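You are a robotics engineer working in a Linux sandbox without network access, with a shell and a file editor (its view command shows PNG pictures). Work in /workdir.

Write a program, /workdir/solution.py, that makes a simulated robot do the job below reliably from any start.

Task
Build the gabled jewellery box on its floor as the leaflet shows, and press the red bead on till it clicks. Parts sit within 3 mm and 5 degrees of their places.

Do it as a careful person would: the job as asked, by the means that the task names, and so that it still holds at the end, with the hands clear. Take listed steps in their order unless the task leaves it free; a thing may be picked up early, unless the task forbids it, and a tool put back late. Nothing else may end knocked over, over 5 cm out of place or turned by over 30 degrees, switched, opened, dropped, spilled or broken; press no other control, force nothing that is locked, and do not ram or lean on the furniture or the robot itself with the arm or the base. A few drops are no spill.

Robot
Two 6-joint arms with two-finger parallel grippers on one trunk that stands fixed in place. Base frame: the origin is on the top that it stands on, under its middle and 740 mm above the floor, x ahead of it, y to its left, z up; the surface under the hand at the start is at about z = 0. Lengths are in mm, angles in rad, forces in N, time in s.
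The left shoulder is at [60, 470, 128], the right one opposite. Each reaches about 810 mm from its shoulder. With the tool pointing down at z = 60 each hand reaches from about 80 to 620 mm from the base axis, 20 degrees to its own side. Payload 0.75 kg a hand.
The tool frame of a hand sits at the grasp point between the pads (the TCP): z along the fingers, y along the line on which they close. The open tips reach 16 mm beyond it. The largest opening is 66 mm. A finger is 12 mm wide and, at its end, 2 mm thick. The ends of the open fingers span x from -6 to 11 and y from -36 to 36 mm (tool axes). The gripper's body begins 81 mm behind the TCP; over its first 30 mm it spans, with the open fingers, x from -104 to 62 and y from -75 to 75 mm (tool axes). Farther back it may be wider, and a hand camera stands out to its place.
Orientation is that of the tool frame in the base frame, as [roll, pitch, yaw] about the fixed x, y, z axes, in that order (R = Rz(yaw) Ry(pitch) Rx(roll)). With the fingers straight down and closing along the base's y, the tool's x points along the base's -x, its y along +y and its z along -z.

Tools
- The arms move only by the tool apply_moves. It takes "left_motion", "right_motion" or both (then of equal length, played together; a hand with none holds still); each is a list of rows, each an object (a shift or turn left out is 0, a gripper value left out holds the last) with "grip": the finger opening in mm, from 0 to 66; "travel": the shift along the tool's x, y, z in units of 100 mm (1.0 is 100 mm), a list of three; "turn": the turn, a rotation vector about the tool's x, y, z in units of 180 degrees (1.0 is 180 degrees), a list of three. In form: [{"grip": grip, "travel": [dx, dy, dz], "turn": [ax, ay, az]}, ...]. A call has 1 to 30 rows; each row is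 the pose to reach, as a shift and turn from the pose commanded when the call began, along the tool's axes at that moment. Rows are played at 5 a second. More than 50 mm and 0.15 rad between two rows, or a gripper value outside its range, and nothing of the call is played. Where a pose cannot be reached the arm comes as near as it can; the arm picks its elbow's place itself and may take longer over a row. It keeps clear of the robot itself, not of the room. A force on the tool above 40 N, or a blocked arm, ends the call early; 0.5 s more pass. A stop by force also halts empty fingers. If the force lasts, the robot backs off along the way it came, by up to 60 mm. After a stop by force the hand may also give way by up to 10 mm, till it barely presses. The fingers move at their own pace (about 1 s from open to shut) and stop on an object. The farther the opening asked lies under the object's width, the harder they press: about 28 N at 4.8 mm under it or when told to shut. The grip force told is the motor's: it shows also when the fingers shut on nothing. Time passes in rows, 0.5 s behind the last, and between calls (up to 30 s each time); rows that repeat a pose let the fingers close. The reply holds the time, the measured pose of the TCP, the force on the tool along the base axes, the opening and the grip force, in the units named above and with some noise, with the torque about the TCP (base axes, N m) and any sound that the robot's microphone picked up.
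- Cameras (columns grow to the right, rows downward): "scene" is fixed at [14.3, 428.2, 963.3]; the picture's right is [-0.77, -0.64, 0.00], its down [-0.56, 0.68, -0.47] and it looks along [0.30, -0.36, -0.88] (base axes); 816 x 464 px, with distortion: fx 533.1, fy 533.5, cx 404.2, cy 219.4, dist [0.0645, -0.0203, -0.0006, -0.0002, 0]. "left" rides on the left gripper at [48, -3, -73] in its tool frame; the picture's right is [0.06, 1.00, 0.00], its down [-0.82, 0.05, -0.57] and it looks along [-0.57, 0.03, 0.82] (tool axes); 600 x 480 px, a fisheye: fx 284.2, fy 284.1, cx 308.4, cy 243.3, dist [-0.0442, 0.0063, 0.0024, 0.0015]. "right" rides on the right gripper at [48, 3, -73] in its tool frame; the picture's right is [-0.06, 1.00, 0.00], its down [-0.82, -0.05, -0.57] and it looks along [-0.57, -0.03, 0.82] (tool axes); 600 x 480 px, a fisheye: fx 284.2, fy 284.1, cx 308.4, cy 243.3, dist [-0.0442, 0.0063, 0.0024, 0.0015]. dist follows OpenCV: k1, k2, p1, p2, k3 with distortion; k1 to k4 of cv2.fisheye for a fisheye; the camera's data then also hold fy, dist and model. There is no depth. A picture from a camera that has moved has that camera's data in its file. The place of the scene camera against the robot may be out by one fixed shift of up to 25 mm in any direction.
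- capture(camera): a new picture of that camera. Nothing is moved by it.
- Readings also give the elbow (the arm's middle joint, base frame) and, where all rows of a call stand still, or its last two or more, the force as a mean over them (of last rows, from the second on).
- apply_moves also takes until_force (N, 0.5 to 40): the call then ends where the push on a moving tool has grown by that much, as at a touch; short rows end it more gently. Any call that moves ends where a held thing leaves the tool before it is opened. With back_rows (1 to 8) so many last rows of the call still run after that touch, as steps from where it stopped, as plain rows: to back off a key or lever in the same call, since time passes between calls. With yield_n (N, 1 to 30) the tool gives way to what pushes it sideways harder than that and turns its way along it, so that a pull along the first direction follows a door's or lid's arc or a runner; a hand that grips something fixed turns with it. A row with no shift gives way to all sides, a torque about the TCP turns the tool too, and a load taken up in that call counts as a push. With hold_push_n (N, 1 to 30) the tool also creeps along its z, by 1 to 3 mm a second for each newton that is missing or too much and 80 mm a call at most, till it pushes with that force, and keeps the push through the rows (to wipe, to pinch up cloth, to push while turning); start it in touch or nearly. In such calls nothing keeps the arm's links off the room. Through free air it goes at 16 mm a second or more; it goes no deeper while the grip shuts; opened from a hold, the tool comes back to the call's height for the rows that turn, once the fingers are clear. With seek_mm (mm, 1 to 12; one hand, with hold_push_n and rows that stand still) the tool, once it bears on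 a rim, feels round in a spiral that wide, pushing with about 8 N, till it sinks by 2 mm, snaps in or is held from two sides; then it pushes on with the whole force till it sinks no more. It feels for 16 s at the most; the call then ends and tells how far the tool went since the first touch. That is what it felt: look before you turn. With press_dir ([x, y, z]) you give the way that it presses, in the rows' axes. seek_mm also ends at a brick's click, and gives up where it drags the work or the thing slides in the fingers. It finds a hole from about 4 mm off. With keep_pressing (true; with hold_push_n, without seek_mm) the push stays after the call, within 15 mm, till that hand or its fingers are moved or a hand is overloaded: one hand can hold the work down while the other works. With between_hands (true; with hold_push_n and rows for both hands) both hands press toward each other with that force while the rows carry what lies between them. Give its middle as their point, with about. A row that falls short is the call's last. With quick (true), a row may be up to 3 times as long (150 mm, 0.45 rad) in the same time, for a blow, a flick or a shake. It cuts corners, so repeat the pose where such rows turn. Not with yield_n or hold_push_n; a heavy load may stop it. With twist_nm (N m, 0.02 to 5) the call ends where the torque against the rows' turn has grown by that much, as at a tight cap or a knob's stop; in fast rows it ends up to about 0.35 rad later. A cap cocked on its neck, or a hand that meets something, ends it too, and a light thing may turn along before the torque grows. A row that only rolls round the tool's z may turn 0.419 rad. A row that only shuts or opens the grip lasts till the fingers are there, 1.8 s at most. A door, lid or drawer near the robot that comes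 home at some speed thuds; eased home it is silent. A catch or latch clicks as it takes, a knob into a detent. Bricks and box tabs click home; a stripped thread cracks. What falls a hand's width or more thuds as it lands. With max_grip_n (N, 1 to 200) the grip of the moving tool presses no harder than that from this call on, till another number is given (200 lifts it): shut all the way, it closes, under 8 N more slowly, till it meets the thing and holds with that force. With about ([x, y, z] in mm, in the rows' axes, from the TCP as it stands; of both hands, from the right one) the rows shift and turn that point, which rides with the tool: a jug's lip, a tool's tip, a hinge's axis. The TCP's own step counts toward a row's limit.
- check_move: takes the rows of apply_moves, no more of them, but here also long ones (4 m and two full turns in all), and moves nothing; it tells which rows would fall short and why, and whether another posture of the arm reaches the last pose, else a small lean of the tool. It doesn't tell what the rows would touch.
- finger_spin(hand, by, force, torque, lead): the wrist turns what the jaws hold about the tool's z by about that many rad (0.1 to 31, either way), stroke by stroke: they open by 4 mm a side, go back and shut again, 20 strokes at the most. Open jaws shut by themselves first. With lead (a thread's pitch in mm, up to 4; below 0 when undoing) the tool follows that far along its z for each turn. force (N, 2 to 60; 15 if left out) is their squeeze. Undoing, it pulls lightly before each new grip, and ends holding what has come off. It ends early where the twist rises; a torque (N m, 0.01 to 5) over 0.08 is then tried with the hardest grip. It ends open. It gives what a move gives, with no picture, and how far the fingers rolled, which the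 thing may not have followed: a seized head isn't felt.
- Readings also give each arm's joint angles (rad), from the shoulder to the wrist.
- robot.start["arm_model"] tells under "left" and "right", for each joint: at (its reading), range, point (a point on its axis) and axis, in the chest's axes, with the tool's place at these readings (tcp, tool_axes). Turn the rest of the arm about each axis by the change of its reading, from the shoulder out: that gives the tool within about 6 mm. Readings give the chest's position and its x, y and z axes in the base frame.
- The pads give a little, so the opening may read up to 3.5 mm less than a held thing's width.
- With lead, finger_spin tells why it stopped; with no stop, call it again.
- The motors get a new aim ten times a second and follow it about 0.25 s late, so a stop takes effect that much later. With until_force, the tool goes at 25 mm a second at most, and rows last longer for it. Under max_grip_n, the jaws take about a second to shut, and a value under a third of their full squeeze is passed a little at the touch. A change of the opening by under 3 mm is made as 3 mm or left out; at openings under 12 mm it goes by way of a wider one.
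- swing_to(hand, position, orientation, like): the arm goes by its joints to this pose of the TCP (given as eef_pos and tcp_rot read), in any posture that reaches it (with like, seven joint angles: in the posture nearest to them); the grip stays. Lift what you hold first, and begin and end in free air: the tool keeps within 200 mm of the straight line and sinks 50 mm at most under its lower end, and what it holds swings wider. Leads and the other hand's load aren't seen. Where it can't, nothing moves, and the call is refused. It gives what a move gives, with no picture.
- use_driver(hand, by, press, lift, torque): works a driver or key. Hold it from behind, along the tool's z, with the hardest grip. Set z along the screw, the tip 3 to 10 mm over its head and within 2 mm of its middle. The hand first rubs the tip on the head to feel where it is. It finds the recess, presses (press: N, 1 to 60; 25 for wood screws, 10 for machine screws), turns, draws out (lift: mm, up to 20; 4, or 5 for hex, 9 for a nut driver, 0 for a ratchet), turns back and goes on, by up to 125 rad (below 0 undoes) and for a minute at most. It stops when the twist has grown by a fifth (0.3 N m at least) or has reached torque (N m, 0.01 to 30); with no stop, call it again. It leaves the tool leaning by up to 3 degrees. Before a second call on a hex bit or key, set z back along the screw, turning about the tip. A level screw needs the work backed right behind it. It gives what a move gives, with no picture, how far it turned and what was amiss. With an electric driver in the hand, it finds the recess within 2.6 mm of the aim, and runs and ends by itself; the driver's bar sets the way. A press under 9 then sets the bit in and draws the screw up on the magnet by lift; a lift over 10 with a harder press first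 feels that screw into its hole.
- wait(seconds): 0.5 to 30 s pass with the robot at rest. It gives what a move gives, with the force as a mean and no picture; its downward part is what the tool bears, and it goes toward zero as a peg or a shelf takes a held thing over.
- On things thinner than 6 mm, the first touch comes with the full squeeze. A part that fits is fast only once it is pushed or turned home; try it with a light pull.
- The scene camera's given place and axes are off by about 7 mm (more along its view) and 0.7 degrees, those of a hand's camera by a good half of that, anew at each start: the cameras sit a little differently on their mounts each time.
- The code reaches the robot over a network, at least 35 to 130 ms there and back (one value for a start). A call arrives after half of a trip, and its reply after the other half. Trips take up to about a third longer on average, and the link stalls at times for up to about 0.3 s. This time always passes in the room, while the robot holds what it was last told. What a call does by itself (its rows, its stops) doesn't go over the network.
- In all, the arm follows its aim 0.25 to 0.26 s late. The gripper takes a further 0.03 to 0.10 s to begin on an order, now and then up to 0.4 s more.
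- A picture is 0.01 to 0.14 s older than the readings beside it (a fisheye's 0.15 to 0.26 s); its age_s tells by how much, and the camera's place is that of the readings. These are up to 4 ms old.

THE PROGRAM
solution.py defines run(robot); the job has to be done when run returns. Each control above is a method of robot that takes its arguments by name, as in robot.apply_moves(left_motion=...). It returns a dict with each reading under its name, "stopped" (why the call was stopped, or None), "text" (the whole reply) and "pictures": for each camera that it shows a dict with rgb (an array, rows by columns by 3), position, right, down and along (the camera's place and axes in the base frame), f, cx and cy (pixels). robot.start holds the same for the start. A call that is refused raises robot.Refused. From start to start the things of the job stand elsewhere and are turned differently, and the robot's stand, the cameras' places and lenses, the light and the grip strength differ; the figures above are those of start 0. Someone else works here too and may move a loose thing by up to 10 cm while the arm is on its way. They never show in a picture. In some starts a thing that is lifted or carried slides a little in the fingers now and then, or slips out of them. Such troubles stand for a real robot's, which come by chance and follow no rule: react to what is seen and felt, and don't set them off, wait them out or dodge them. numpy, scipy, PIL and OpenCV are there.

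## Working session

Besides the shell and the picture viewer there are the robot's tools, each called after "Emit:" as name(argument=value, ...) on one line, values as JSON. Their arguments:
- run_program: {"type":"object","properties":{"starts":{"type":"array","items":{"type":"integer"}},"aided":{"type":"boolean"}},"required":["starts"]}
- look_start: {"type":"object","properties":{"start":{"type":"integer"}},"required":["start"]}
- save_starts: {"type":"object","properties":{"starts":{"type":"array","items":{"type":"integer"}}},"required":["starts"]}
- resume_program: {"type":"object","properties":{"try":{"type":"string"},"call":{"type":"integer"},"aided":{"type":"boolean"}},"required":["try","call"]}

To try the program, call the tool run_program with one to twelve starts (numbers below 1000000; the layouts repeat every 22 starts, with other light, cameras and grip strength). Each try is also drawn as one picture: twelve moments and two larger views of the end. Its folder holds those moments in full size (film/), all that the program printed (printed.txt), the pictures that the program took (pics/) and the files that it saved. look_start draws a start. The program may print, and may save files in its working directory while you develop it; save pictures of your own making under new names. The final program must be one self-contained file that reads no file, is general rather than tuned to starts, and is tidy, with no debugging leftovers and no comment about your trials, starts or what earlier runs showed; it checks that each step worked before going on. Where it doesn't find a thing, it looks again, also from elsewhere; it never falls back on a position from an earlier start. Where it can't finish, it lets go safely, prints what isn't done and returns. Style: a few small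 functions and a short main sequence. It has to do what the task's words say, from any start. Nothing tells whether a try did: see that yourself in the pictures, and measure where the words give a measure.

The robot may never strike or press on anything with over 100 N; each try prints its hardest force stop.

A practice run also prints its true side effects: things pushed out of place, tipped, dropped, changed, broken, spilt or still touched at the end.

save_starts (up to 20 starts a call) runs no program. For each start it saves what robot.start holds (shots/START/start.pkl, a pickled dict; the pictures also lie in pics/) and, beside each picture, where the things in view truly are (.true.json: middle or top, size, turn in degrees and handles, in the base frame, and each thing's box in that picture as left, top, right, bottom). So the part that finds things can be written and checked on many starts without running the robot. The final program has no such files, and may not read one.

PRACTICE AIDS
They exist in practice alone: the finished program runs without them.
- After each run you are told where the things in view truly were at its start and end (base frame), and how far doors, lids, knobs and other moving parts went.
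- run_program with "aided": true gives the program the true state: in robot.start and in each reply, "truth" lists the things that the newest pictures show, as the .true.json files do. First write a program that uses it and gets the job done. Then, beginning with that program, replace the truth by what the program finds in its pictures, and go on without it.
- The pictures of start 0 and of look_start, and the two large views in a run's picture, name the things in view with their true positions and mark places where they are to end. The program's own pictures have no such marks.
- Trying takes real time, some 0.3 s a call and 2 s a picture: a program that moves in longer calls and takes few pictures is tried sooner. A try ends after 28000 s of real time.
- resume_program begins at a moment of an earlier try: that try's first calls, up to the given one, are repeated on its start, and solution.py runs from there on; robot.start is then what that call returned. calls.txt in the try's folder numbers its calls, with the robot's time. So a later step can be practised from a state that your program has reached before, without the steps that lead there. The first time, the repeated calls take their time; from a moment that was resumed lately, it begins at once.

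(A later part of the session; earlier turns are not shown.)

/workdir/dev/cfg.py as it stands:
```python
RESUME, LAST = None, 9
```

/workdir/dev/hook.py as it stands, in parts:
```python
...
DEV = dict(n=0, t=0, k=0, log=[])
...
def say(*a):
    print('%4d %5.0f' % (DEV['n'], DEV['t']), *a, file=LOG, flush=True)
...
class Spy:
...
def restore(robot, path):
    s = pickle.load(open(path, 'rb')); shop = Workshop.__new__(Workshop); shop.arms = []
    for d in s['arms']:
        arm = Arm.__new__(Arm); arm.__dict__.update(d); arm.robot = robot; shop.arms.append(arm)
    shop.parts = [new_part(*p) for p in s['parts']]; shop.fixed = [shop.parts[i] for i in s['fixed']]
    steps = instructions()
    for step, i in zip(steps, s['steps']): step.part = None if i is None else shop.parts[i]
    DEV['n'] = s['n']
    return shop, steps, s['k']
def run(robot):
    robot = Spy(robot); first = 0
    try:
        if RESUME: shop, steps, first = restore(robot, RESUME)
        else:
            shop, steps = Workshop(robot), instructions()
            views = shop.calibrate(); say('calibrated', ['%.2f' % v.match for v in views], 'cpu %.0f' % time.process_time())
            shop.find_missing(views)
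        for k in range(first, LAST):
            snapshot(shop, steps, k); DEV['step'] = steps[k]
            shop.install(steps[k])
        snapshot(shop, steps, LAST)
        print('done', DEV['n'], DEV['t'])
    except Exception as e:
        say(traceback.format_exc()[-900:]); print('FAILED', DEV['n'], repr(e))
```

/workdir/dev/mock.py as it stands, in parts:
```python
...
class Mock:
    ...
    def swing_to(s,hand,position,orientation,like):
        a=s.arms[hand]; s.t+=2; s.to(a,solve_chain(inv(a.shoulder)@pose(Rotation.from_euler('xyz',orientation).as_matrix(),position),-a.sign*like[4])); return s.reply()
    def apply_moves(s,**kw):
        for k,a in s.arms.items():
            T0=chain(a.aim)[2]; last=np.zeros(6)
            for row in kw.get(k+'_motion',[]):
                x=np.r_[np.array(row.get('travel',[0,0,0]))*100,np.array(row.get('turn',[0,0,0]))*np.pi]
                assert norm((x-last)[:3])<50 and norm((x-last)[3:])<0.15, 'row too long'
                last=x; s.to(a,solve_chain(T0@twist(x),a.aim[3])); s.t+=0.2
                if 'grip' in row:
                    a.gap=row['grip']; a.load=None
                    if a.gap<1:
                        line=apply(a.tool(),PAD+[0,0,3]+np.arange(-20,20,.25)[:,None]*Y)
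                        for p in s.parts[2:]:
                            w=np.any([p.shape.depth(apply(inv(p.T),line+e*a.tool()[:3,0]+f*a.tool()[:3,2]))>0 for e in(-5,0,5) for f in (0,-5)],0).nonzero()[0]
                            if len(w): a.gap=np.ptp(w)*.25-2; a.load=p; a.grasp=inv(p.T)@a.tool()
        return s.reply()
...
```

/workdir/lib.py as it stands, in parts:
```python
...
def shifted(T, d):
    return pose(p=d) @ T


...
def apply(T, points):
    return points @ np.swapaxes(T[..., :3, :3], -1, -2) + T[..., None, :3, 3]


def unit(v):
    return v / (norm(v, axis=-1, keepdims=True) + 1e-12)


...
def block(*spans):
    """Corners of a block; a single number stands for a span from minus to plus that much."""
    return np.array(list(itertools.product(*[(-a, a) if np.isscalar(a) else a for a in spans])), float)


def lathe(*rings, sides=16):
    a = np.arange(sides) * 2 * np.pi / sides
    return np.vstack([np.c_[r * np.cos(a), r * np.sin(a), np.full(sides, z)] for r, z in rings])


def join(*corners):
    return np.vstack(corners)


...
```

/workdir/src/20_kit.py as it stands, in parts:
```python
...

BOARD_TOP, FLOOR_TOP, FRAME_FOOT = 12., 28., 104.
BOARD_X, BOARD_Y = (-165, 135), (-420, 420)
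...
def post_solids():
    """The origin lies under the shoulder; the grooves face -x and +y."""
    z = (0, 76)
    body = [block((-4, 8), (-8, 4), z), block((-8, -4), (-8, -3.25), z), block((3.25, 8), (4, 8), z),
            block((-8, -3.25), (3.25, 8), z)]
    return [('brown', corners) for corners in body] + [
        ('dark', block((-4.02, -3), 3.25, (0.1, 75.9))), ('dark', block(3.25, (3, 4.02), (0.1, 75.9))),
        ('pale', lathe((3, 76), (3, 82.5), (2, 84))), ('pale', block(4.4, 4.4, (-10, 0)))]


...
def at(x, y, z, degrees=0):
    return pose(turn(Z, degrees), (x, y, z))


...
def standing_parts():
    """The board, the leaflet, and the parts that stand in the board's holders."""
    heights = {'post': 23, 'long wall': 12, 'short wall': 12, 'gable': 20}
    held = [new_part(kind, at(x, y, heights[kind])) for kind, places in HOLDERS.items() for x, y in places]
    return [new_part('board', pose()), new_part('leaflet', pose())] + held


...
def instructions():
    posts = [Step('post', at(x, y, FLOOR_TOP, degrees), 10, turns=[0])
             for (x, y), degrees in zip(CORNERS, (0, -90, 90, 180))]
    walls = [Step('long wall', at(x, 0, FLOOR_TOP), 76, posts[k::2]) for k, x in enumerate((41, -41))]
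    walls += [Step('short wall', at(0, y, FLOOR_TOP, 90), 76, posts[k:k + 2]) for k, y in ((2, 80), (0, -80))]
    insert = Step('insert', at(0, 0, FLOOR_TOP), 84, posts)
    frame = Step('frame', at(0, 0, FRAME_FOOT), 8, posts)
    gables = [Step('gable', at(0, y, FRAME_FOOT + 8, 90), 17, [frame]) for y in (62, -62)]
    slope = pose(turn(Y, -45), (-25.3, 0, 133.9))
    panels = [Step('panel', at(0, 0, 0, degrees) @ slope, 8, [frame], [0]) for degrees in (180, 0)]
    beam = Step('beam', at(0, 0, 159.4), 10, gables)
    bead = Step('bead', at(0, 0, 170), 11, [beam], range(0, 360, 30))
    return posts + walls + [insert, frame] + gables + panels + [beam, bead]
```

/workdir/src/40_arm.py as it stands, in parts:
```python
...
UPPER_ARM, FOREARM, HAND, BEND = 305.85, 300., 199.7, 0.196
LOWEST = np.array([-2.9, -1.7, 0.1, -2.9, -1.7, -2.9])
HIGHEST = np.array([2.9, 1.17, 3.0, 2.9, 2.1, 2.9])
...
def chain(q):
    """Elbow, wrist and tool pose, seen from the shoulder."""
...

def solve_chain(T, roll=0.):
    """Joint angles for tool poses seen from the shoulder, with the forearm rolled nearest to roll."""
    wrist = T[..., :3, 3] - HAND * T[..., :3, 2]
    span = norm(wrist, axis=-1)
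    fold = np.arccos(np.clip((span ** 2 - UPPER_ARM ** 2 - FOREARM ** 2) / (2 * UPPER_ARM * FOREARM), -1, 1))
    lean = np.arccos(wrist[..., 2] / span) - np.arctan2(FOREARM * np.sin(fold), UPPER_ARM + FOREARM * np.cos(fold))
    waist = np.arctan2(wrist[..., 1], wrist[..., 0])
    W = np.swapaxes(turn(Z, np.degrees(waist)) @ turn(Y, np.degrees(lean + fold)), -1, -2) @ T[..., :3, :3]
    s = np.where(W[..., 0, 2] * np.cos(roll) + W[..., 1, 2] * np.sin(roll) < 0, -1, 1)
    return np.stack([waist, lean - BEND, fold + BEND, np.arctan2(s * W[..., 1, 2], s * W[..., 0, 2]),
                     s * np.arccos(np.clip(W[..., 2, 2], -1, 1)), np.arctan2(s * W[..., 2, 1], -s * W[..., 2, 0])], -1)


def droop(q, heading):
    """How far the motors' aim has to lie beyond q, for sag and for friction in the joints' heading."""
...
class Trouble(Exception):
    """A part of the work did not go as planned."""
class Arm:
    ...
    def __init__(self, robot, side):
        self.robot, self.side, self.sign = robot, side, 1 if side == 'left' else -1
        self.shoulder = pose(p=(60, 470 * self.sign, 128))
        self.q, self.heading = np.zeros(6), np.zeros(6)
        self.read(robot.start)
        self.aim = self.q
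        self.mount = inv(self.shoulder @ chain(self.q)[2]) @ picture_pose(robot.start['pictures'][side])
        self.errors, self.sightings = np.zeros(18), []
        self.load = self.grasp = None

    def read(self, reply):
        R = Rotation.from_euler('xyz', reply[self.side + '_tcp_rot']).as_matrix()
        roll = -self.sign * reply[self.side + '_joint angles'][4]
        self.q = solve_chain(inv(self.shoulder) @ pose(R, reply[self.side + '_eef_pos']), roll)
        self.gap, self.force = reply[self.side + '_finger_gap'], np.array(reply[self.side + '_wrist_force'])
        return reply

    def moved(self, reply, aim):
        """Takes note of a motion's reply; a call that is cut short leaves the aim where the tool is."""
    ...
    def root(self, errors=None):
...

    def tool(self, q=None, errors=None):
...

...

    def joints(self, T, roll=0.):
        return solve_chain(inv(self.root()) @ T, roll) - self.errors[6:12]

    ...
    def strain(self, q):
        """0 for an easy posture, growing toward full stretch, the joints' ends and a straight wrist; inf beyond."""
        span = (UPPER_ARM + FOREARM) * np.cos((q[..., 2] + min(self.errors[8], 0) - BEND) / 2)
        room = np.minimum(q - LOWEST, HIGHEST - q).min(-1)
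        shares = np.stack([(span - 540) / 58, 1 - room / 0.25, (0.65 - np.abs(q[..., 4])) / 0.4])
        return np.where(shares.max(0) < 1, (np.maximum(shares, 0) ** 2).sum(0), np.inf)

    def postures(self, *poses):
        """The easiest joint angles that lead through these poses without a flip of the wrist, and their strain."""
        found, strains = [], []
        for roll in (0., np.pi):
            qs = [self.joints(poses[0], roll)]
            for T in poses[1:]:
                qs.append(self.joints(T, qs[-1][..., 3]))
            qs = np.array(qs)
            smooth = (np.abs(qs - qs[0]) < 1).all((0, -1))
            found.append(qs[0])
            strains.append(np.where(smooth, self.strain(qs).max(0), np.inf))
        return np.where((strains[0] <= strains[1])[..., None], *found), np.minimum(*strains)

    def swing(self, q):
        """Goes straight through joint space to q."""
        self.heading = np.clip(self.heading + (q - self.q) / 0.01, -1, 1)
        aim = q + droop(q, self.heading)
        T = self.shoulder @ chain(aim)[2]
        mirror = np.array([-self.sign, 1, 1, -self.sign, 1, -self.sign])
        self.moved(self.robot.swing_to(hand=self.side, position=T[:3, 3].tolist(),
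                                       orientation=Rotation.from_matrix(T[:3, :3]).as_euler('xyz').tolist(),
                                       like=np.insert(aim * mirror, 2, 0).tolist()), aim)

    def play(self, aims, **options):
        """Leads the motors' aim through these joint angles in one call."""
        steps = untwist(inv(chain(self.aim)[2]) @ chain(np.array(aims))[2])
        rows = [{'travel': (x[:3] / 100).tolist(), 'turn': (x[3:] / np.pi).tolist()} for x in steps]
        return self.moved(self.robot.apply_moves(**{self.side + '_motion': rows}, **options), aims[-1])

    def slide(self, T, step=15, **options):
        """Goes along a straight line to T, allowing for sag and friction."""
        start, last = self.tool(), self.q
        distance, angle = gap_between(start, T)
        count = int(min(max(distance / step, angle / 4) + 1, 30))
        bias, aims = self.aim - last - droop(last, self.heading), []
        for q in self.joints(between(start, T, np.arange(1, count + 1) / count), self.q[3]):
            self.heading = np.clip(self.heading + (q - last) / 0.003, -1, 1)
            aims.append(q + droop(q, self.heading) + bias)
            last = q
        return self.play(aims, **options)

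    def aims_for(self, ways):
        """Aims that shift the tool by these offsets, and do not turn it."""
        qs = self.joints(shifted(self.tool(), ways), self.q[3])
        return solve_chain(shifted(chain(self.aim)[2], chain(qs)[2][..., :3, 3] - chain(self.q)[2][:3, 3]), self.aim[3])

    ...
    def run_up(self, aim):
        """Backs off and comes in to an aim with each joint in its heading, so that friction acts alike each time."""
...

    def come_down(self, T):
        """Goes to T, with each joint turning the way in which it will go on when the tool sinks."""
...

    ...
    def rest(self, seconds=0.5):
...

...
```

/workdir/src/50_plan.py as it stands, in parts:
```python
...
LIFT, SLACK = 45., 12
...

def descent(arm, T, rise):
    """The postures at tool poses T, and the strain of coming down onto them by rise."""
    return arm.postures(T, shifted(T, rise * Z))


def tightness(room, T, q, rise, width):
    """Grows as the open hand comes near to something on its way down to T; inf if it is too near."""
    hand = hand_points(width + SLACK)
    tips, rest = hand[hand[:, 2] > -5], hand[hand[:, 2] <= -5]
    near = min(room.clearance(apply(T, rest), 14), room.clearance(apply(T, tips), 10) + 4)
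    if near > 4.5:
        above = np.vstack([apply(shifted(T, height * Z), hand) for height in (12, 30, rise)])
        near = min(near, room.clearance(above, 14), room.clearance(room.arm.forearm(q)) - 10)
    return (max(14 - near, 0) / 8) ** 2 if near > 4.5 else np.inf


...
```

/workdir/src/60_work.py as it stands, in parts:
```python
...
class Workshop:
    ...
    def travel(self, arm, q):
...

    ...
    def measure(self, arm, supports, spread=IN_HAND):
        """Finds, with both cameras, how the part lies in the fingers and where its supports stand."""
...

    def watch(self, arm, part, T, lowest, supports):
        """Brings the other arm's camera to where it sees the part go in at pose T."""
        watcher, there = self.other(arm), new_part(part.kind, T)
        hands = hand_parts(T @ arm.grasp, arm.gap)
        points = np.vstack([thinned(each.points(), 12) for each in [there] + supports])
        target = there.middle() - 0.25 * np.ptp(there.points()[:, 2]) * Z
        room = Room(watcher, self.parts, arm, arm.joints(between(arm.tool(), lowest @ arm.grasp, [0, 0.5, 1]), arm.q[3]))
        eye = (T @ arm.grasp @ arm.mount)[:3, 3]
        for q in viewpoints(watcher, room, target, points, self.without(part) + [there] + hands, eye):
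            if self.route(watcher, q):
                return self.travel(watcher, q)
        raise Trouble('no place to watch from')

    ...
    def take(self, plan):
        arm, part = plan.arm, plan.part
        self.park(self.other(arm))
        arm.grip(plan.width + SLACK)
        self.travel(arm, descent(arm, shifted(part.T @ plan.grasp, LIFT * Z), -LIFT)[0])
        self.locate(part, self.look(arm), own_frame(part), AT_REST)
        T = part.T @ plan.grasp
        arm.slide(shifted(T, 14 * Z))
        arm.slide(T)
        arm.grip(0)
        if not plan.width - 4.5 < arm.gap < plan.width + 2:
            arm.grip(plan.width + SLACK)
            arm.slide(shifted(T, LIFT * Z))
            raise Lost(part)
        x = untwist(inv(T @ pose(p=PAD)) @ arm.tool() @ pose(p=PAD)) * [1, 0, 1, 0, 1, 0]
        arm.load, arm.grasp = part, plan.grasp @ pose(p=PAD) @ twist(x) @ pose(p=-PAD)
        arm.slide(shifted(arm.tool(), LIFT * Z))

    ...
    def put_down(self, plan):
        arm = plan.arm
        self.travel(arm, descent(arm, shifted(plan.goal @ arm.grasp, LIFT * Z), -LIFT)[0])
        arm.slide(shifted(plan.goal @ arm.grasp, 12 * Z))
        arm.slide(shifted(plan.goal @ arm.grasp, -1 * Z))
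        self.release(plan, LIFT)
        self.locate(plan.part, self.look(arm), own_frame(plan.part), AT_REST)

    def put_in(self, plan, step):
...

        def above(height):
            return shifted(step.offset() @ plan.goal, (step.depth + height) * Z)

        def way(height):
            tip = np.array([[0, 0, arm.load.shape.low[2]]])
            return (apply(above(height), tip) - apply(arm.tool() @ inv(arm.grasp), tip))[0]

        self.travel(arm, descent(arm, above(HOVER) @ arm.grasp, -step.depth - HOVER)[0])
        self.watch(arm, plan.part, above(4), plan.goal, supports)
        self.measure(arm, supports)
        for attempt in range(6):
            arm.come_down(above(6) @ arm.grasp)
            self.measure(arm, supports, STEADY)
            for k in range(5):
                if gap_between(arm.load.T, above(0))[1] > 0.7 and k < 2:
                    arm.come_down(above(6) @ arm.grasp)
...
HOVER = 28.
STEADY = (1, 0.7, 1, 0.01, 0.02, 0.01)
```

```bash
cd /workdir && python3 - <<'E'
s=open('src/20_kit.py').read()
s=s.replace("FLOOR_TOP, FRAME_FOOT = 12., 28., 104.","FLOOR_TOP, FRAME_FOOT = 12., 28., 103.")
s=s.replace("z = (0, 76)","z = (0, 75)").replace("(0.1, 75.9)","(0.1, 74.9)").replace("lathe((3, 76), (3, 82.5), (2, 84))), ('pale', block(4.4, 4.4, (-10, 0)))]","lathe((3, 75), (3, 82), (2, 83))),\n        ('pale', join(block(4.4, 4.4, (-10, 0)), block(3.4, 3.4, (-11,))))]")
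s=s.replace("heights = {'post': 23,","heights = {'post': 24,").replace("FLOOR_TOP, degrees), 10,","FLOOR_TOP, degrees), 11,").replace("FLOOR_TOP), 76,","FLOOR_TOP), 75,").replace("FLOOR_TOP, 90), 76,","FLOOR_TOP, 90), 75,").replace("FLOOR_TOP), 84,","FLOOR_TOP), 83,")
s=s.replace("(-25.3, 0, 133.9)","(-25.3, 0, FRAME_FOOT + 29.9)").replace("at(0, 0, 159.4)","at(0, 0, FRAME_FOOT + 55.4)").replace("at(0, 0, 170)","at(0, 0, FRAME_FOOT + 66)")
open('src/20_kit.py','w').write(s)

s=open('src/40_arm.py').read()
s=s.replace('''def solve_chain(T, roll=0.):
    """Joint angles for tool poses seen from the shoulder, with the forearm rolled nearest to roll."""''','''def solve_chain(T):
    """Joint angles for tool poses seen from the shoulder."""''')
s=s.replace('''    s = np.where(W[..., 0, 2] * np.cos(roll) + W[..., 1, 2] * np.sin(roll) < 0, -1, 1)
    return np.stack([waist, lean - BEND, fold + BEND, np.arctan2(s * W[..., 1, 2], s * W[..., 0, 2]),
                     s * np.arccos(np.clip(W[..., 2, 2], -1, 1)), np.arctan2(s * W[..., 2, 1], -s * W[..., 2, 0])], -1)''','''    return np.stack([waist, lean - BEND, fold + BEND, np.arctan2(W[..., 1, 2], W[..., 0, 2]),
                     np.arccos(np.clip(W[..., 2, 2], -1, 1)), np.arctan2(W[..., 2, 1], -W[..., 2, 0])], -1)''')
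s=s.replace("        roll = -self.sign * reply[self.side + '_joint angles'][4]\n","").replace("reply[self.side + '_eef_pos']), roll)","reply[self.side + '_eef_pos']))")
s=s.replace("def joints(self, T, roll=0.):","def joints(self, T):").replace("@ T, roll) - self","@ T) - self")
s=s.replace(", self.q[3])",")").replace(", self.aim[3])",")").replace(", q[3])",")")
s=s.replace("LOWEST = np.array([-2.9, -1.7, 0.1, -2.9, -1.7, -2.9])","LOWEST = np.array([-2.9, -1.7, 0.1, -2.9, 0.05, -2.9])")
s=s.replace("(0.65 - np.abs(q[..., 4])) / 0.4]","(0.65 - q[..., 4]) / 0.4]")
i,j=s.index("    def postures("),s.index("    def swing(")
s=s[:i]+'''    def postures(self, T, rise=0):
        """The joint angles for tool poses, and the strain of moving between them and poses higher by rise."""
        q, raised = self.joints(T), self.joints(shifted(T, rise * Z))
        return q, np.where(np.abs(raised - q).max(-1) < 1, np.maximum(self.strain(q), self.strain(raised)), np.inf)

'''+s[j:]
i,j=s.index("    def swing("),s.index("    def play(")
s=s[:i]+'''    def swing(self, q):
        """Goes straight through joint space to q, in halves where the whole way is refused."""
        heading = np.clip(self.heading + (q - self.q) / 0.01, -1, 1)
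        aim = q + droop(q, heading)
        T = self.shoulder @ chain(aim)[2]
        try:
            reply = self.robot.swing_to(hand=self.side, position=T[:3, 3].tolist(),
                                        orientation=Rotation.from_matrix(T[:3, :3]).as_euler('xyz').tolist(),
                                        like=np.insert(aim * self.mirror, 2, 0).tolist())
        except self.robot.Refused as refusal:
            if np.abs(q - self.q).max() < 0.3:
                raise Trouble(f'the {self.side} arm cannot swing on: {refusal}') from None
            self.swing((self.q + q) / 2)
            return self.swing(q)
        self.heading = heading
        self.moved(reply, aim)

'''+s[j:]
s=s.replace("        self.q, self.heading = np.zeros(6), np.zeros(6)\n","        self.mirror = np.array([-self.sign, 1, 1, -self.sign, 1, -self.sign])\n        self.heading = np.zeros(6)\n")
open('src/40_arm.py','w').write(s)
s=open('src/50_plan.py').read()
i,j=s.index("def descent("),s.index("def tightness")
s=s[:i]+s[j:]
import re
s=re.sub(r"descent\((room\.arm|arm), ",r"\1.postures(",s)
open('src/50_plan.py','w').write(s)
s=open('src/60_work.py').read()
s=s.replace("descent(arm, shifted(part.T @ plan.grasp, LIFT * Z), -LIFT)[0]","arm.joints(shifted(part.T @ plan.grasp, LIFT * Z))").replace("descent(arm, shifted(plan.goal @ arm.grasp, LIFT * Z), -LIFT)[0]","arm.joints(shifted(plan.goal @ arm.grasp, LIFT * Z))").replace("descent(arm, above(HOVER) @ arm.grasp, -step.depth - HOVER)[0]","arm.joints(above(HOVER) @ arm.grasp)").replace(", arm.q[3]))","))")
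open('src/60_work.py','w').write(s)
s=open('dev/mock.py').read(); s=s.replace(",-a.sign*like[4])",")").replace(",a.aim[3])",")"); open('dev/mock.py','w').write(s)
s=open('dev/hook.py').read(); s=s.replace("arm.robot = robot; shop.arms","arm.robot = robot; arm.mirror = np.array([-arm.sign, 1, 1, -arm.sign, 1, -arm.sign]); shop.arms").replace("say(traceback.format_exc()[-900:])","say(' <- '.join('%s:%d' % (f.name, f.lineno) for f in traceback.extract_tb(e.__traceback__)[::-1]), repr(e))"); open('dev/hook.py','w').write(s)
E
grep -n "descent\|q\[3\]" src/*.py; grep -n "STEP" runs/018_start13/log.txt
cat > dev/x_ins.py <<'E'
RESUME='/workdir/runs/018_start13/state01.pkl'
def run(robot):
    robot = Spy(robot); shop, steps, k = restore(robot, RESUME); step = DEV['step'] = steps[k]
    plan, _ = shop.plan(step); shop.take(plan); arm = plan.arm
    above = lambda h: shifted(plan.goal, (step.depth + h) * Z)
    tip = np.array([[0, 0, -11.]])
    way = lambda h: (apply(above(h), tip) - apply(arm.tool() @ inv(arm.grasp), tip))[0]
    shop.travel(arm, arm.joints(above(HOVER) @ arm.grasp)); shop.watch(arm, plan.part, above(4), plan.goal, []); shop.measure(arm, [])
    out = unit((plan.goal[:3, 3] - arm.root()[:3, 3]) * [1, 1, 0]); tan = np.cross(Z, out); rng = np.random.default_rng(1); data = {}
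    def rows(base, offs): arm.play(solve_chain(shifted(base, np.array(offs))))
    def A(base, d): arm.run_up(solve_chain(shifted(base, d)))
    def B(base, d): rows(base, [d + s * (22 * Z + 11 * tan - 5 * out) for s in (1, 1, 0.6, 0.25, 0)])
    def C(base, d): rows(base, [d + s * (22 * Z + 11 * tan - 5 * out) for s in (1, 1, 0.7, 0.45, 0.3, 0.2, 0.1, 0)])
    def D(base, d): rows(base, [d + r * (np.cos(a) * tan + np.sin(a) * out) + 12 * s * Z for r, a, s in zip(np.linspace(7, 0, 14), np.arange(14) * np.pi / 2, [1, 1, .9, .8, .7, .6, .5, .4, .3, .2, .1, 0, 0, 0])])
    def E(base, d): rows(base, [d + 22 * Z + 11 * tan - 5 * out] * 2 + [d + 8 * Z, d + 4 * Z, d])
    for f in (A, B, C, D, E):
        arm.come_down(above(20) @ arm.grasp); base = chain(arm.aim)[2]; data[f.__name__] = rec = []
        for t in range(14):
            d = np.zeros(3) if t < 4 else rng.uniform(-2.5, 2.5, 3); f(base, d); p0 = -way(20); arm.rest(1.0); p1 = -way(20); q = arm.q
            v = None
            if f in (A, B): shop.measure(arm, [], STEADY); v = -way(20)
            arm.play(solve_chain(shifted(chain(arm.aim)[2], -np.array([3, 6.])[:, None] * Z))); rec.append((d, p0, p1, v, -way(20), q))
    pickle.dump(data, open('data.pkl', 'wb'))
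E
./build.sh dev/cfg.py dev/hook.py dev/x_ins.py
```

```text
3:  46    60 STEP 0 post
24:  83   125 STEP 1 post
93: 253   269 STEP 2 post
```

```bash
cd /workdir && ls . src dev && wc -l src/*.py dev/*.py
```

```text
.:
build.sh
dev
lib.py
my
pics
runs
shots
solution.py
src
start0

dev:
cfg.py
draw.py
hook.py
mkviews.py
mock.py
see.py
t2.py
t3.py
t4.py
t5.py
t6.py
t_board.py
t_cal.py
t_plan.py
x_cal.py
x_ins.py
x_swing.py

src:
10_geom.py
20_kit.py
30_vision.py
40_arm.py
50_plan.py
60_work.py
  190 src/10_geom.py
  168 src/20_kit.py
  316 src/30_vision.py
  189 src/40_arm.py
  173 src/50_plan.py
  267 src/60_work.py
    1 dev/cfg.py
   30 dev/draw.py
   95 dev/hook.py
    5 dev/mkviews.py
   45 dev/mock.py
   18 dev/see.py
    4 dev/t2.py
   17 dev/t3.py
   11 dev/t4.py
   13 dev/t5.py
   25 dev/t6.py
   15 dev/t_board.py
   18 dev/t_cal.py
   45 dev/t_plan.py
   18 dev/x_cal.py
   23 dev/x_ins.py
   10 dev/x_swing.py
 1696 total
```

```bash
cd /workdir && cat src/10_geom.py src/20_kit.py
```

```text
"""Builds the gabled jewellery box and presses its bead on.

The world frame is that of the kit: its origin lies on the table under the middle of the box's floor.
Each arm calibrates itself against the kit, and each part is measured in the fingers by both hand
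cameras before it is put in. Lengths are in mm, angles in rad unless they are named degrees.
"""
import functools
import itertools

import cv2
import numpy as np
from numpy.linalg import inv, norm
from scipy.optimize import least_squares
from scipy.spatial import ConvexHull, cKDTree
from scipy.spatial.transform import Rotation

X, Y, Z = np.eye(3)
SIGNS = (-1, 1)
RANDOM = np.random.default_rng(0)


# ---------------------------------------------------------------- poses

def pose(R=np.eye(3), p=(0., 0., 0.)):
    R, p = np.asarray(R), np.asarray(p)
    T = np.zeros(np.broadcast_shapes(R.shape[:-2], p.shape[:-1]) + (4, 4))
    T[..., :3, :3], T[..., :3, 3], T[..., 3, 3] = R, p, 1
    return T


def shifted(T, d):
    return pose(p=d) @ T


def spin(vector):
    vector = np.array(vector, float)
    return Rotation.from_rotvec(vector.reshape(-1, 3)).as_matrix().reshape(vector.shape + (3,))


def turn(axis, degrees):
    angle, cross = np.radians(degrees)[..., None, None], np.cross(np.eye(3), axis)
    return np.eye(3) + np.sin(angle) * cross + (1 - np.cos(angle)) * (cross @ cross)


def twist(x):
    """The pose for a shift and a rotation vector."""
    x = np.asarray(x, float)
    return pose(spin(x[..., 3:]), x[..., :3])


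def untwist(T):
    vector = Rotation.from_matrix(T[..., :3, :3].reshape(-1, 3, 3)).as_rotvec()
    return np.concatenate([T[..., :3, 3], vector.reshape(T.shape[:-2] + (3,))], -1)


def apply(T, points):
    return points @ np.swapaxes(T[..., :3, :3], -1, -2) + T[..., None, :3, 3]


def unit(v):
    return v / (norm(v, axis=-1, keepdims=True) + 1e-12)


def thinned(points, spacing):
    return points[np.unique((points / spacing).round(), axis=0, return_index=True)[1]]


def gap_between(A, B):
    """Distance and angle in degrees between two poses."""
    x = untwist(inv(A) @ B)
    return norm(x[..., :3], axis=-1), np.degrees(norm(x[..., 3:], axis=-1))


def between(A, B, shares):
    """Poses along the straight way from A to B."""
    x = np.multiply.outer(shares, untwist(inv(A) @ B))
    return A @ twist(x)


def pointing(azimuth, tilt):
    """A tool's axes, tilted from straight down toward an azimuth, with its camera underneath (degrees)."""
    return turn(Z, azimuth) @ turn(Y, -np.asarray(tilt)) @ np.diag([-1., 1., -1.])


# ---------------------------------------------------------------- shapes

MATERIALS = {'table': [(170, 172, 170), (170, 172, 170)], 'blue': [(84, 100, 114), (50, 42, 34)],
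             'brown': [(138, 90, 60), (48, 25, 14)], 'pale': [(215, 188, 145), (118, 86, 52)],
             'red': [(165, 66, 56), (88, 30, 27)], 'dark': [(28, 22, 19), (10, 7, 6)],
             'felt': [(52, 13, 12), (40, 10, 9)], 'pine': [(170, 142, 112), (76, 62, 46)],
             'ignored': [(35, 35, 33), (35, 35, 33)]}
KIND = {name: i for i, name in enumerate(MATERIALS)}
TOP_COLOURS, SIDE_COLOURS = np.swapaxes(np.array(list(MATERIALS.values()), float), 0, 1)


def shade(kind, normal):
    """The colour that a material shows on a face with this normal."""
    up = np.clip(normal[..., 2:], 0, 1)
    return up * TOP_COLOURS[kind] + (1 - up) * SIDE_COLOURS[kind]


def block(*spans):
    """Corners of a block; a single number stands for a span from minus to plus that much."""
    return np.array(list(itertools.product(*[(-a, a) if np.isscalar(a) else a for a in spans])), float)


def lathe(*rings, sides=16):
    a = np.arange(sides) * 2 * np.pi / sides
    return np.vstack([np.c_[r * np.cos(a), r * np.sin(a), np.full(sides, z)] for r, z in rings])


def join(*corners):
    return np.vstack(corners)


class Shape:
    """A union of convex solids, each given as (material, corners)."""

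    def __init__(self, solids, spacing=2.5):
        self.corners = np.vstack([corners for _, corners in solids])
        self.low, self.high = self.corners.min(0), self.corners.max(0)
        planes, kinds, edges, self.first, done = [], [], [], [], 0
        for material, corners in solids:
            faces = ConvexHull(corners).equations
            faces = faces[np.unique(faces.round(4) + 0., axis=0, return_index=True)[1]]
            on = np.abs(corners @ faces[:, :3].T + faces[:, 3]) < 1e-3
            for i, j in itertools.combinations(range(len(corners)), 2):
                shared = np.flatnonzero(on[i] & on[j])
                if len(shared) == 2:
                    edges.append((done + i, done + j, *(len(planes) + shared)))
            self.first.append(len(planes))
            done += len(corners)
            kinds += [KIND[material]] * len(faces)
            planes += list(faces)
        self.planes, self.kinds, self.edges = np.array(planes), np.array(kinds), np.array(edges)
        self.solid = np.searchsorted(self.first, np.arange(len(planes)), 'right') - 1
        self.points, self.faces = self.skin(solids, spacing)

    def skin(self, solids, spacing):
        """Points spread evenly over the outer surface, and the faces that they lie on."""
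        points, faces = [], []
        for f, plane in enumerate(self.planes):
            corners = solids[self.solid[f]][1]
            rim = corners[np.abs(corners @ plane[:3] + plane[3]) < 1e-3]
            centre = rim.mean(0)
            axes = np.linalg.svd(rim - centre)[2][:2]
            flat = (rim - centre) @ axes.T
            steps = [np.linspace(a + 0.2, b - 0.2, int((b - a) / spacing) + 2) for a, b in zip(flat.min(0), flat.max(0))]
            grid = np.stack(np.meshgrid(*steps), -1).reshape(-1, 2) @ axes + centre
            own = self.planes[self.solid == self.solid[f]]
            grid = grid[(grid @ own[:, :3].T + own[:, 3]).max(1) < 0.01]
            grid = grid[self.depth(grid + 0.05 * plane[:3]) < 0]
            points.append(grid)
            faces += [f] * len(grid)
        return np.vstack(points), np.array(faces)

    def depth(self, points):
        """How deep points lie inside; negative outside."""
        heights = self.planes[:, :3] @ points.T + self.planes[:, 3:]
        return -np.maximum.reduceat(heights, self.first).min(0)

    def cast(self, origin, rays):
        """Distance and face at which rays from one point first meet the shape."""
        distance, face = np.full(len(rays), np.inf), np.zeros(len(rays), int)
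        with np.errstate(divide='ignore', invalid='ignore'):
            a, b = (self.low - origin) / rays, (self.high - origin) / rays
            near = np.flatnonzero(np.maximum(np.minimum(a, b).max(1), 0) < np.maximum(a, b).min(1))
            if len(near):
                slope = self.planes[:, :3] @ rays[near].T
                t = -(self.planes[:, :3] @ origin + self.planes[:, 3])[:, None] / slope
                entries = np.where(slope < 0, t, -np.inf)
                enter = np.maximum.reduceat(entries, self.first)
                leave = np.minimum.reduceat(np.where(slope >= 0, t, np.inf), self.first)
                enter = np.where((enter < leave) & (enter > 0), enter, np.inf)
                distance[near] = enter.min(0)
                face[near] = np.where(self.solid[:, None] == enter.argmin(0), entries, -np.inf).argmax(0)
        return distance, face


class Part:
    def __init__(self, kind, shape, T):
        self.kind, self.shape, self.T = kind, shape, T

    def points(self):
        return apply(self.T, self.shape.points)

    def middle(self):
        return apply(self.T, (self.shape.low + self.shape.high)[None] / 2)[0]


# ---------------------------------------------------------------- the kit

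BOARD_TOP, FLOOR_TOP, FRAME_FOOT = 12., 28., 103.
BOARD_X, BOARD_Y = (-165, 135), (-420, 420)
CORNERS = [(i * 41., j * 80.) for j in SIGNS for i in (1, -1)]
HOLDERS = {'post': [(x, 382) for x in (-79, -21, 37, 95)],
           'long wall': [(-75, -205), (-133, -205)],
           'short wall': [(-75, -352), (-133, -352)],
           'gable': [(-5, -352), (70, -352)]}


def board_solids():
    solids = [('blue', block(BOARD_X, BOARD_Y, (0, BOARD_TOP))), ('brown', block(56, 95, (12, FLOOR_TOP)))]
    solids += [('dark', block(5, 5, (27, 28.02)) + [x, y, 0]) for x, y in CORNERS]
    for s in SIGNS:
        solids += [('pine', block((s * 56.5, s * 65.5), 66.5, (12, 20))),
                   ('pine', block(39.4, (s * 95.5, s * 104.5), (12, 20)))]
    sizes = {'post': (11, 11), 'long wall': (8.8, 60), 'short wall': (8.8, 28.4), 'gable': (8.8, 21.4)}
    for kind, places in HOLDERS.items():
        solids += [('pine', block(*sizes[kind], (12, 23)) + [x, y, 0]) for x, y in places]
    return solids


def post_solids():
    """The origin lies under the shoulder; the grooves face -x and +y."""
    z = (0, 75)
    body = [block((-4, 8), (-8, 4), z), block((-8, -4), (-8, -3.25), z), block((3.25, 8), (4, 8), z),
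            block((-8, -3.25), (3.25, 8), z)]
    return [('brown', corners) for corners in body] + [
        ('dark', block((-4.02, -3), 3.25, (0.1, 74.9))), ('dark', block(3.25, (3, 4.02), (0.1, 74.9))),
        ('pale', lathe((3, 75), (3, 82), (2, 83))),
        ('pale', join(block(4.4, 4.4, (-10, 0)), block(3.4, 3.4, (-11,))))]


def frame_solids():
    solids = [('brown', block(57, 95, (0, 8))), ('pale', block(8, 59, (8, 24)))]
    solids += [('dark', block(4, 4, (7, 8.02)) + [x, y, 0]) for x, y in CORNERS]
    for s in SIGNS:
        solids += [('brown', block((s * 57, s * 51.7), 95, (8, 14.6))),
                   ('dark', block(16, (s * 59, s * 65), (7, 8.02))),
                   ('pale', block(12, (s * 65, s * 71), (8, 17)))]
        solids += [('brown', block((s * 51.7, s * 42), (e * 89, e * 95), (8, 14.6))) for e in SIGNS]
    return solids


def gable_solids():
    """The origin lies under the shoulder."""
    outline = [(-43.6, 0), (43.6, 0), (-43.6, 3.6), (43.6, 3.6), (0, 47.2)]
    return [('pale', np.array([(x, y, z) for x in (-2.5, 2.5) for y, z in outline])),
            ('pale', block(2.5, 2, (42, 57))), ('pale', block(2.5, 15, (-8, 0)))]


def panel_solids():
    """The eave, and the dormer's window, lie toward -x."""
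    dormer = np.array([(x, y, z) for y in (-11, 11) for x, z in [(-17, 5), (22.7, 5), (2.9, 25)]])
    window = np.array([(x + d, y, x + 22.3) for x in (-12, -2) for y in (-6, 6) for d in (0, 1)])
    return [('red', block(31, 88, (0, 5))), ('pale', dormer), ('dark', window)]


def insert_solids():
    solids = [('felt', block(36, 70, (0.1, 3))), ('brown', block(3.5, 66.7, (3, 52)))]
    for s in SIGNS:
        solids += [('pale', block((s * 37, s * 33.2), 70.5, (0, 26))),
                   ('pale', block(33.2, (s * 70.5, s * 66.7), (0, 26)))]
    return solids


def beam_solids():
    return [('brown', block(8.5, 88, (0, 10.6))), ('pale', lathe((2.5, 10.6), (2.5, 20), (1.8, 21)))] + [
        ('dark', block(3, 3, (9, 10.62)) + [0, s * 62, 0]) for s in SIGNS]


def bead_solids():
    return [('red', lathe((5.5, 0), (8, 4), (8, 12), (5.5, 16))), ('dark', lathe((3, -0.02), (3, 1)))]


SHAPES = {'board': Shape(board_solids(), 4), 'post': Shape(post_solids()), 'frame': Shape(frame_solids()),
          'long wall': Shape([('pale', block(2.5, 75, (0, 75)))]),
          'short wall': Shape([('pale', block(2.5, 36, (0, 75)))]),
          'gable': Shape(gable_solids()), 'panel': Shape(panel_solids()), 'insert': Shape(insert_solids()),
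          'beam': Shape(beam_solids()), 'bead': Shape(bead_solids(), 1.5),
          'leaflet': Shape([('ignored', join(block((155, 280), (-230, 260), (0,)), block((263, 280), (-230, 260), (270,))))], 9)}
UNDERSIDES = {'post': [X, -X, Y, -Y], 'long wall': [X], 'short wall': [X], 'gable': [X], 'insert': [-Z, X, Y],
              'frame': [-Z, Z], 'panel': [-Z, (0.58, 0, 0.81), (-0.51, 0, 0.86)], 'beam': [-Z, X, Z], 'bead': [-Z, X]}


def attitudes(kind):
    """Turns that leave a part lying steadily on a level top."""
    return [Rotation.align_vectors([-Z], [down])[0].as_matrix() for down in UNDERSIDES[kind]]


def at(x, y, z, degrees=0):
    return pose(turn(Z, degrees), (x, y, z))


def new_part(kind, T):
    return Part(kind, SHAPES[kind], T)


def ground(points):
    """Height of the table, the board or the floor under points."""
    x, y = points[..., 0], points[..., 1]
    on_board = (BOARD_X[0] < x) & (x < BOARD_X[1]) & (BOARD_Y[0] < y) & (y < BOARD_Y[1])
    return np.where((abs(x) < 56) & (abs(y) < 95), FLOOR_TOP, BOARD_TOP * on_board)


def standing_parts():
    """The board, the leaflet, and the parts that stand in the board's holders."""
    heights = {'post': 24, 'long wall': 12, 'short wall': 12, 'gable': 20}
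    held = [new_part(kind, at(x, y, heights[kind])) for kind, places in HOLDERS.items() for x, y in places]
    return [new_part('board', pose()), new_part('leaflet', pose())] + held


# ---------------------------------------------------------------- the gripper

FINGER = Shape([('ignored', join(block((-3.5, 8), (0, 3), (16,)), block((-23, 33), (2.5, 28), (-58,)))),
                ('ignored', block((-24, 33), (2.5, 36), (-85, -58)))], 4)
PALM = Shape([('ignored', block((-30, 32), 72, (-120, -81))), ('ignored', block((-104, -30), 26, (-135, -81))),
              ('ignored', block((32, 62), 11, (-100, -76))), ('ignored', block(32, 32, (-230, -120)))], 8)


def hand_parts(tool, gap):
    return [Part('robot', FINGER, tool @ pose(np.diag([1., s, 1.]), (0, s * gap / 2, 0))) for s in SIGNS] + [
        Part('robot', PALM, tool)]




# ---------------------------------------------------------------- the leaflet

SEATS = {'post': [(0, 0, 78)], 'frame': [(0, -62, 8), (0, 62, 8)], 'gable': [(0, 0, 57)], 'beam': [(0, 0, 21)]}


class Step:
    """One part's place. It enters from depth above it, between or onto the parts of the supporting steps."""

    def __init__(self, kind, T, depth, supports=(), turns=(0, 180)):
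        self.kind, self.T, self.depth, self.supports, self.part = kind, T, depth, supports, None
        self.goals = np.array([T @ at(0, 0, 0, degrees) for degrees in turns])

    def offset(self):
        """The level shift and turn by which the supports' seats lie off their places."""
        if not self.supports:
            return pose()
        seats = [(np.array(SEATS[step.kind], float), step) for step in self.supports]
        wanted = np.vstack([apply(step.nearest_goal(), points) for points, step in seats]) @ [1, 1j, 0]
        found = np.vstack([apply(step.part.T, points) for points, step in seats]) @ [1, 1j, 0]
        angle = np.angle(np.vdot(wanted - wanted.mean(), found - found.mean()))
        shift = found.mean() - wanted.mean() * np.exp(1j * angle)
        return at(shift.real, shift.imag, 0, np.degrees(angle))

    def nearest_goal(self):
        return self.goals[gap_between(self.part.T, self.goals)[1].argmin()]


def instructions():
    posts = [Step('post', at(x, y, FLOOR_TOP, degrees), 11, turns=[0])
             for (x, y), degrees in zip(CORNERS, (0, -90, 90, 180))]
    walls = [Step('long wall', at(x, 0, FLOOR_TOP), 75, posts[k::2]) for k, x in enumerate((41, -41))]
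    walls += [Step('short wall', at(0, y, FLOOR_TOP, 90), 75, posts[k:k + 2]) for k, y in ((2, 80), (0, -80))]
    insert = Step('insert', at(0, 0, FLOOR_TOP), 83, posts)
    frame = Step('frame', at(0, 0, FRAME_FOOT), 8, posts)
    gables = [Step('gable', at(0, y, FRAME_FOOT + 8, 90), 17, [frame]) for y in (62, -62)]
    slope = pose(turn(Y, -45), (-25.3, 0, FRAME_FOOT + 29.9))
    panels = [Step('panel', at(0, 0, 0, degrees) @ slope, 8, [frame], [0]) for degrees in (180, 0)]
    beam = Step('beam', at(0, 0, FRAME_FOOT + 55.4), 10, gables)
    bead = Step('bead', at(0, 0, FRAME_FOOT + 66), 11, [beam], range(0, 360, 30))
    return posts + walls + [insert, frame] + gables + panels + [beam, bead]
```

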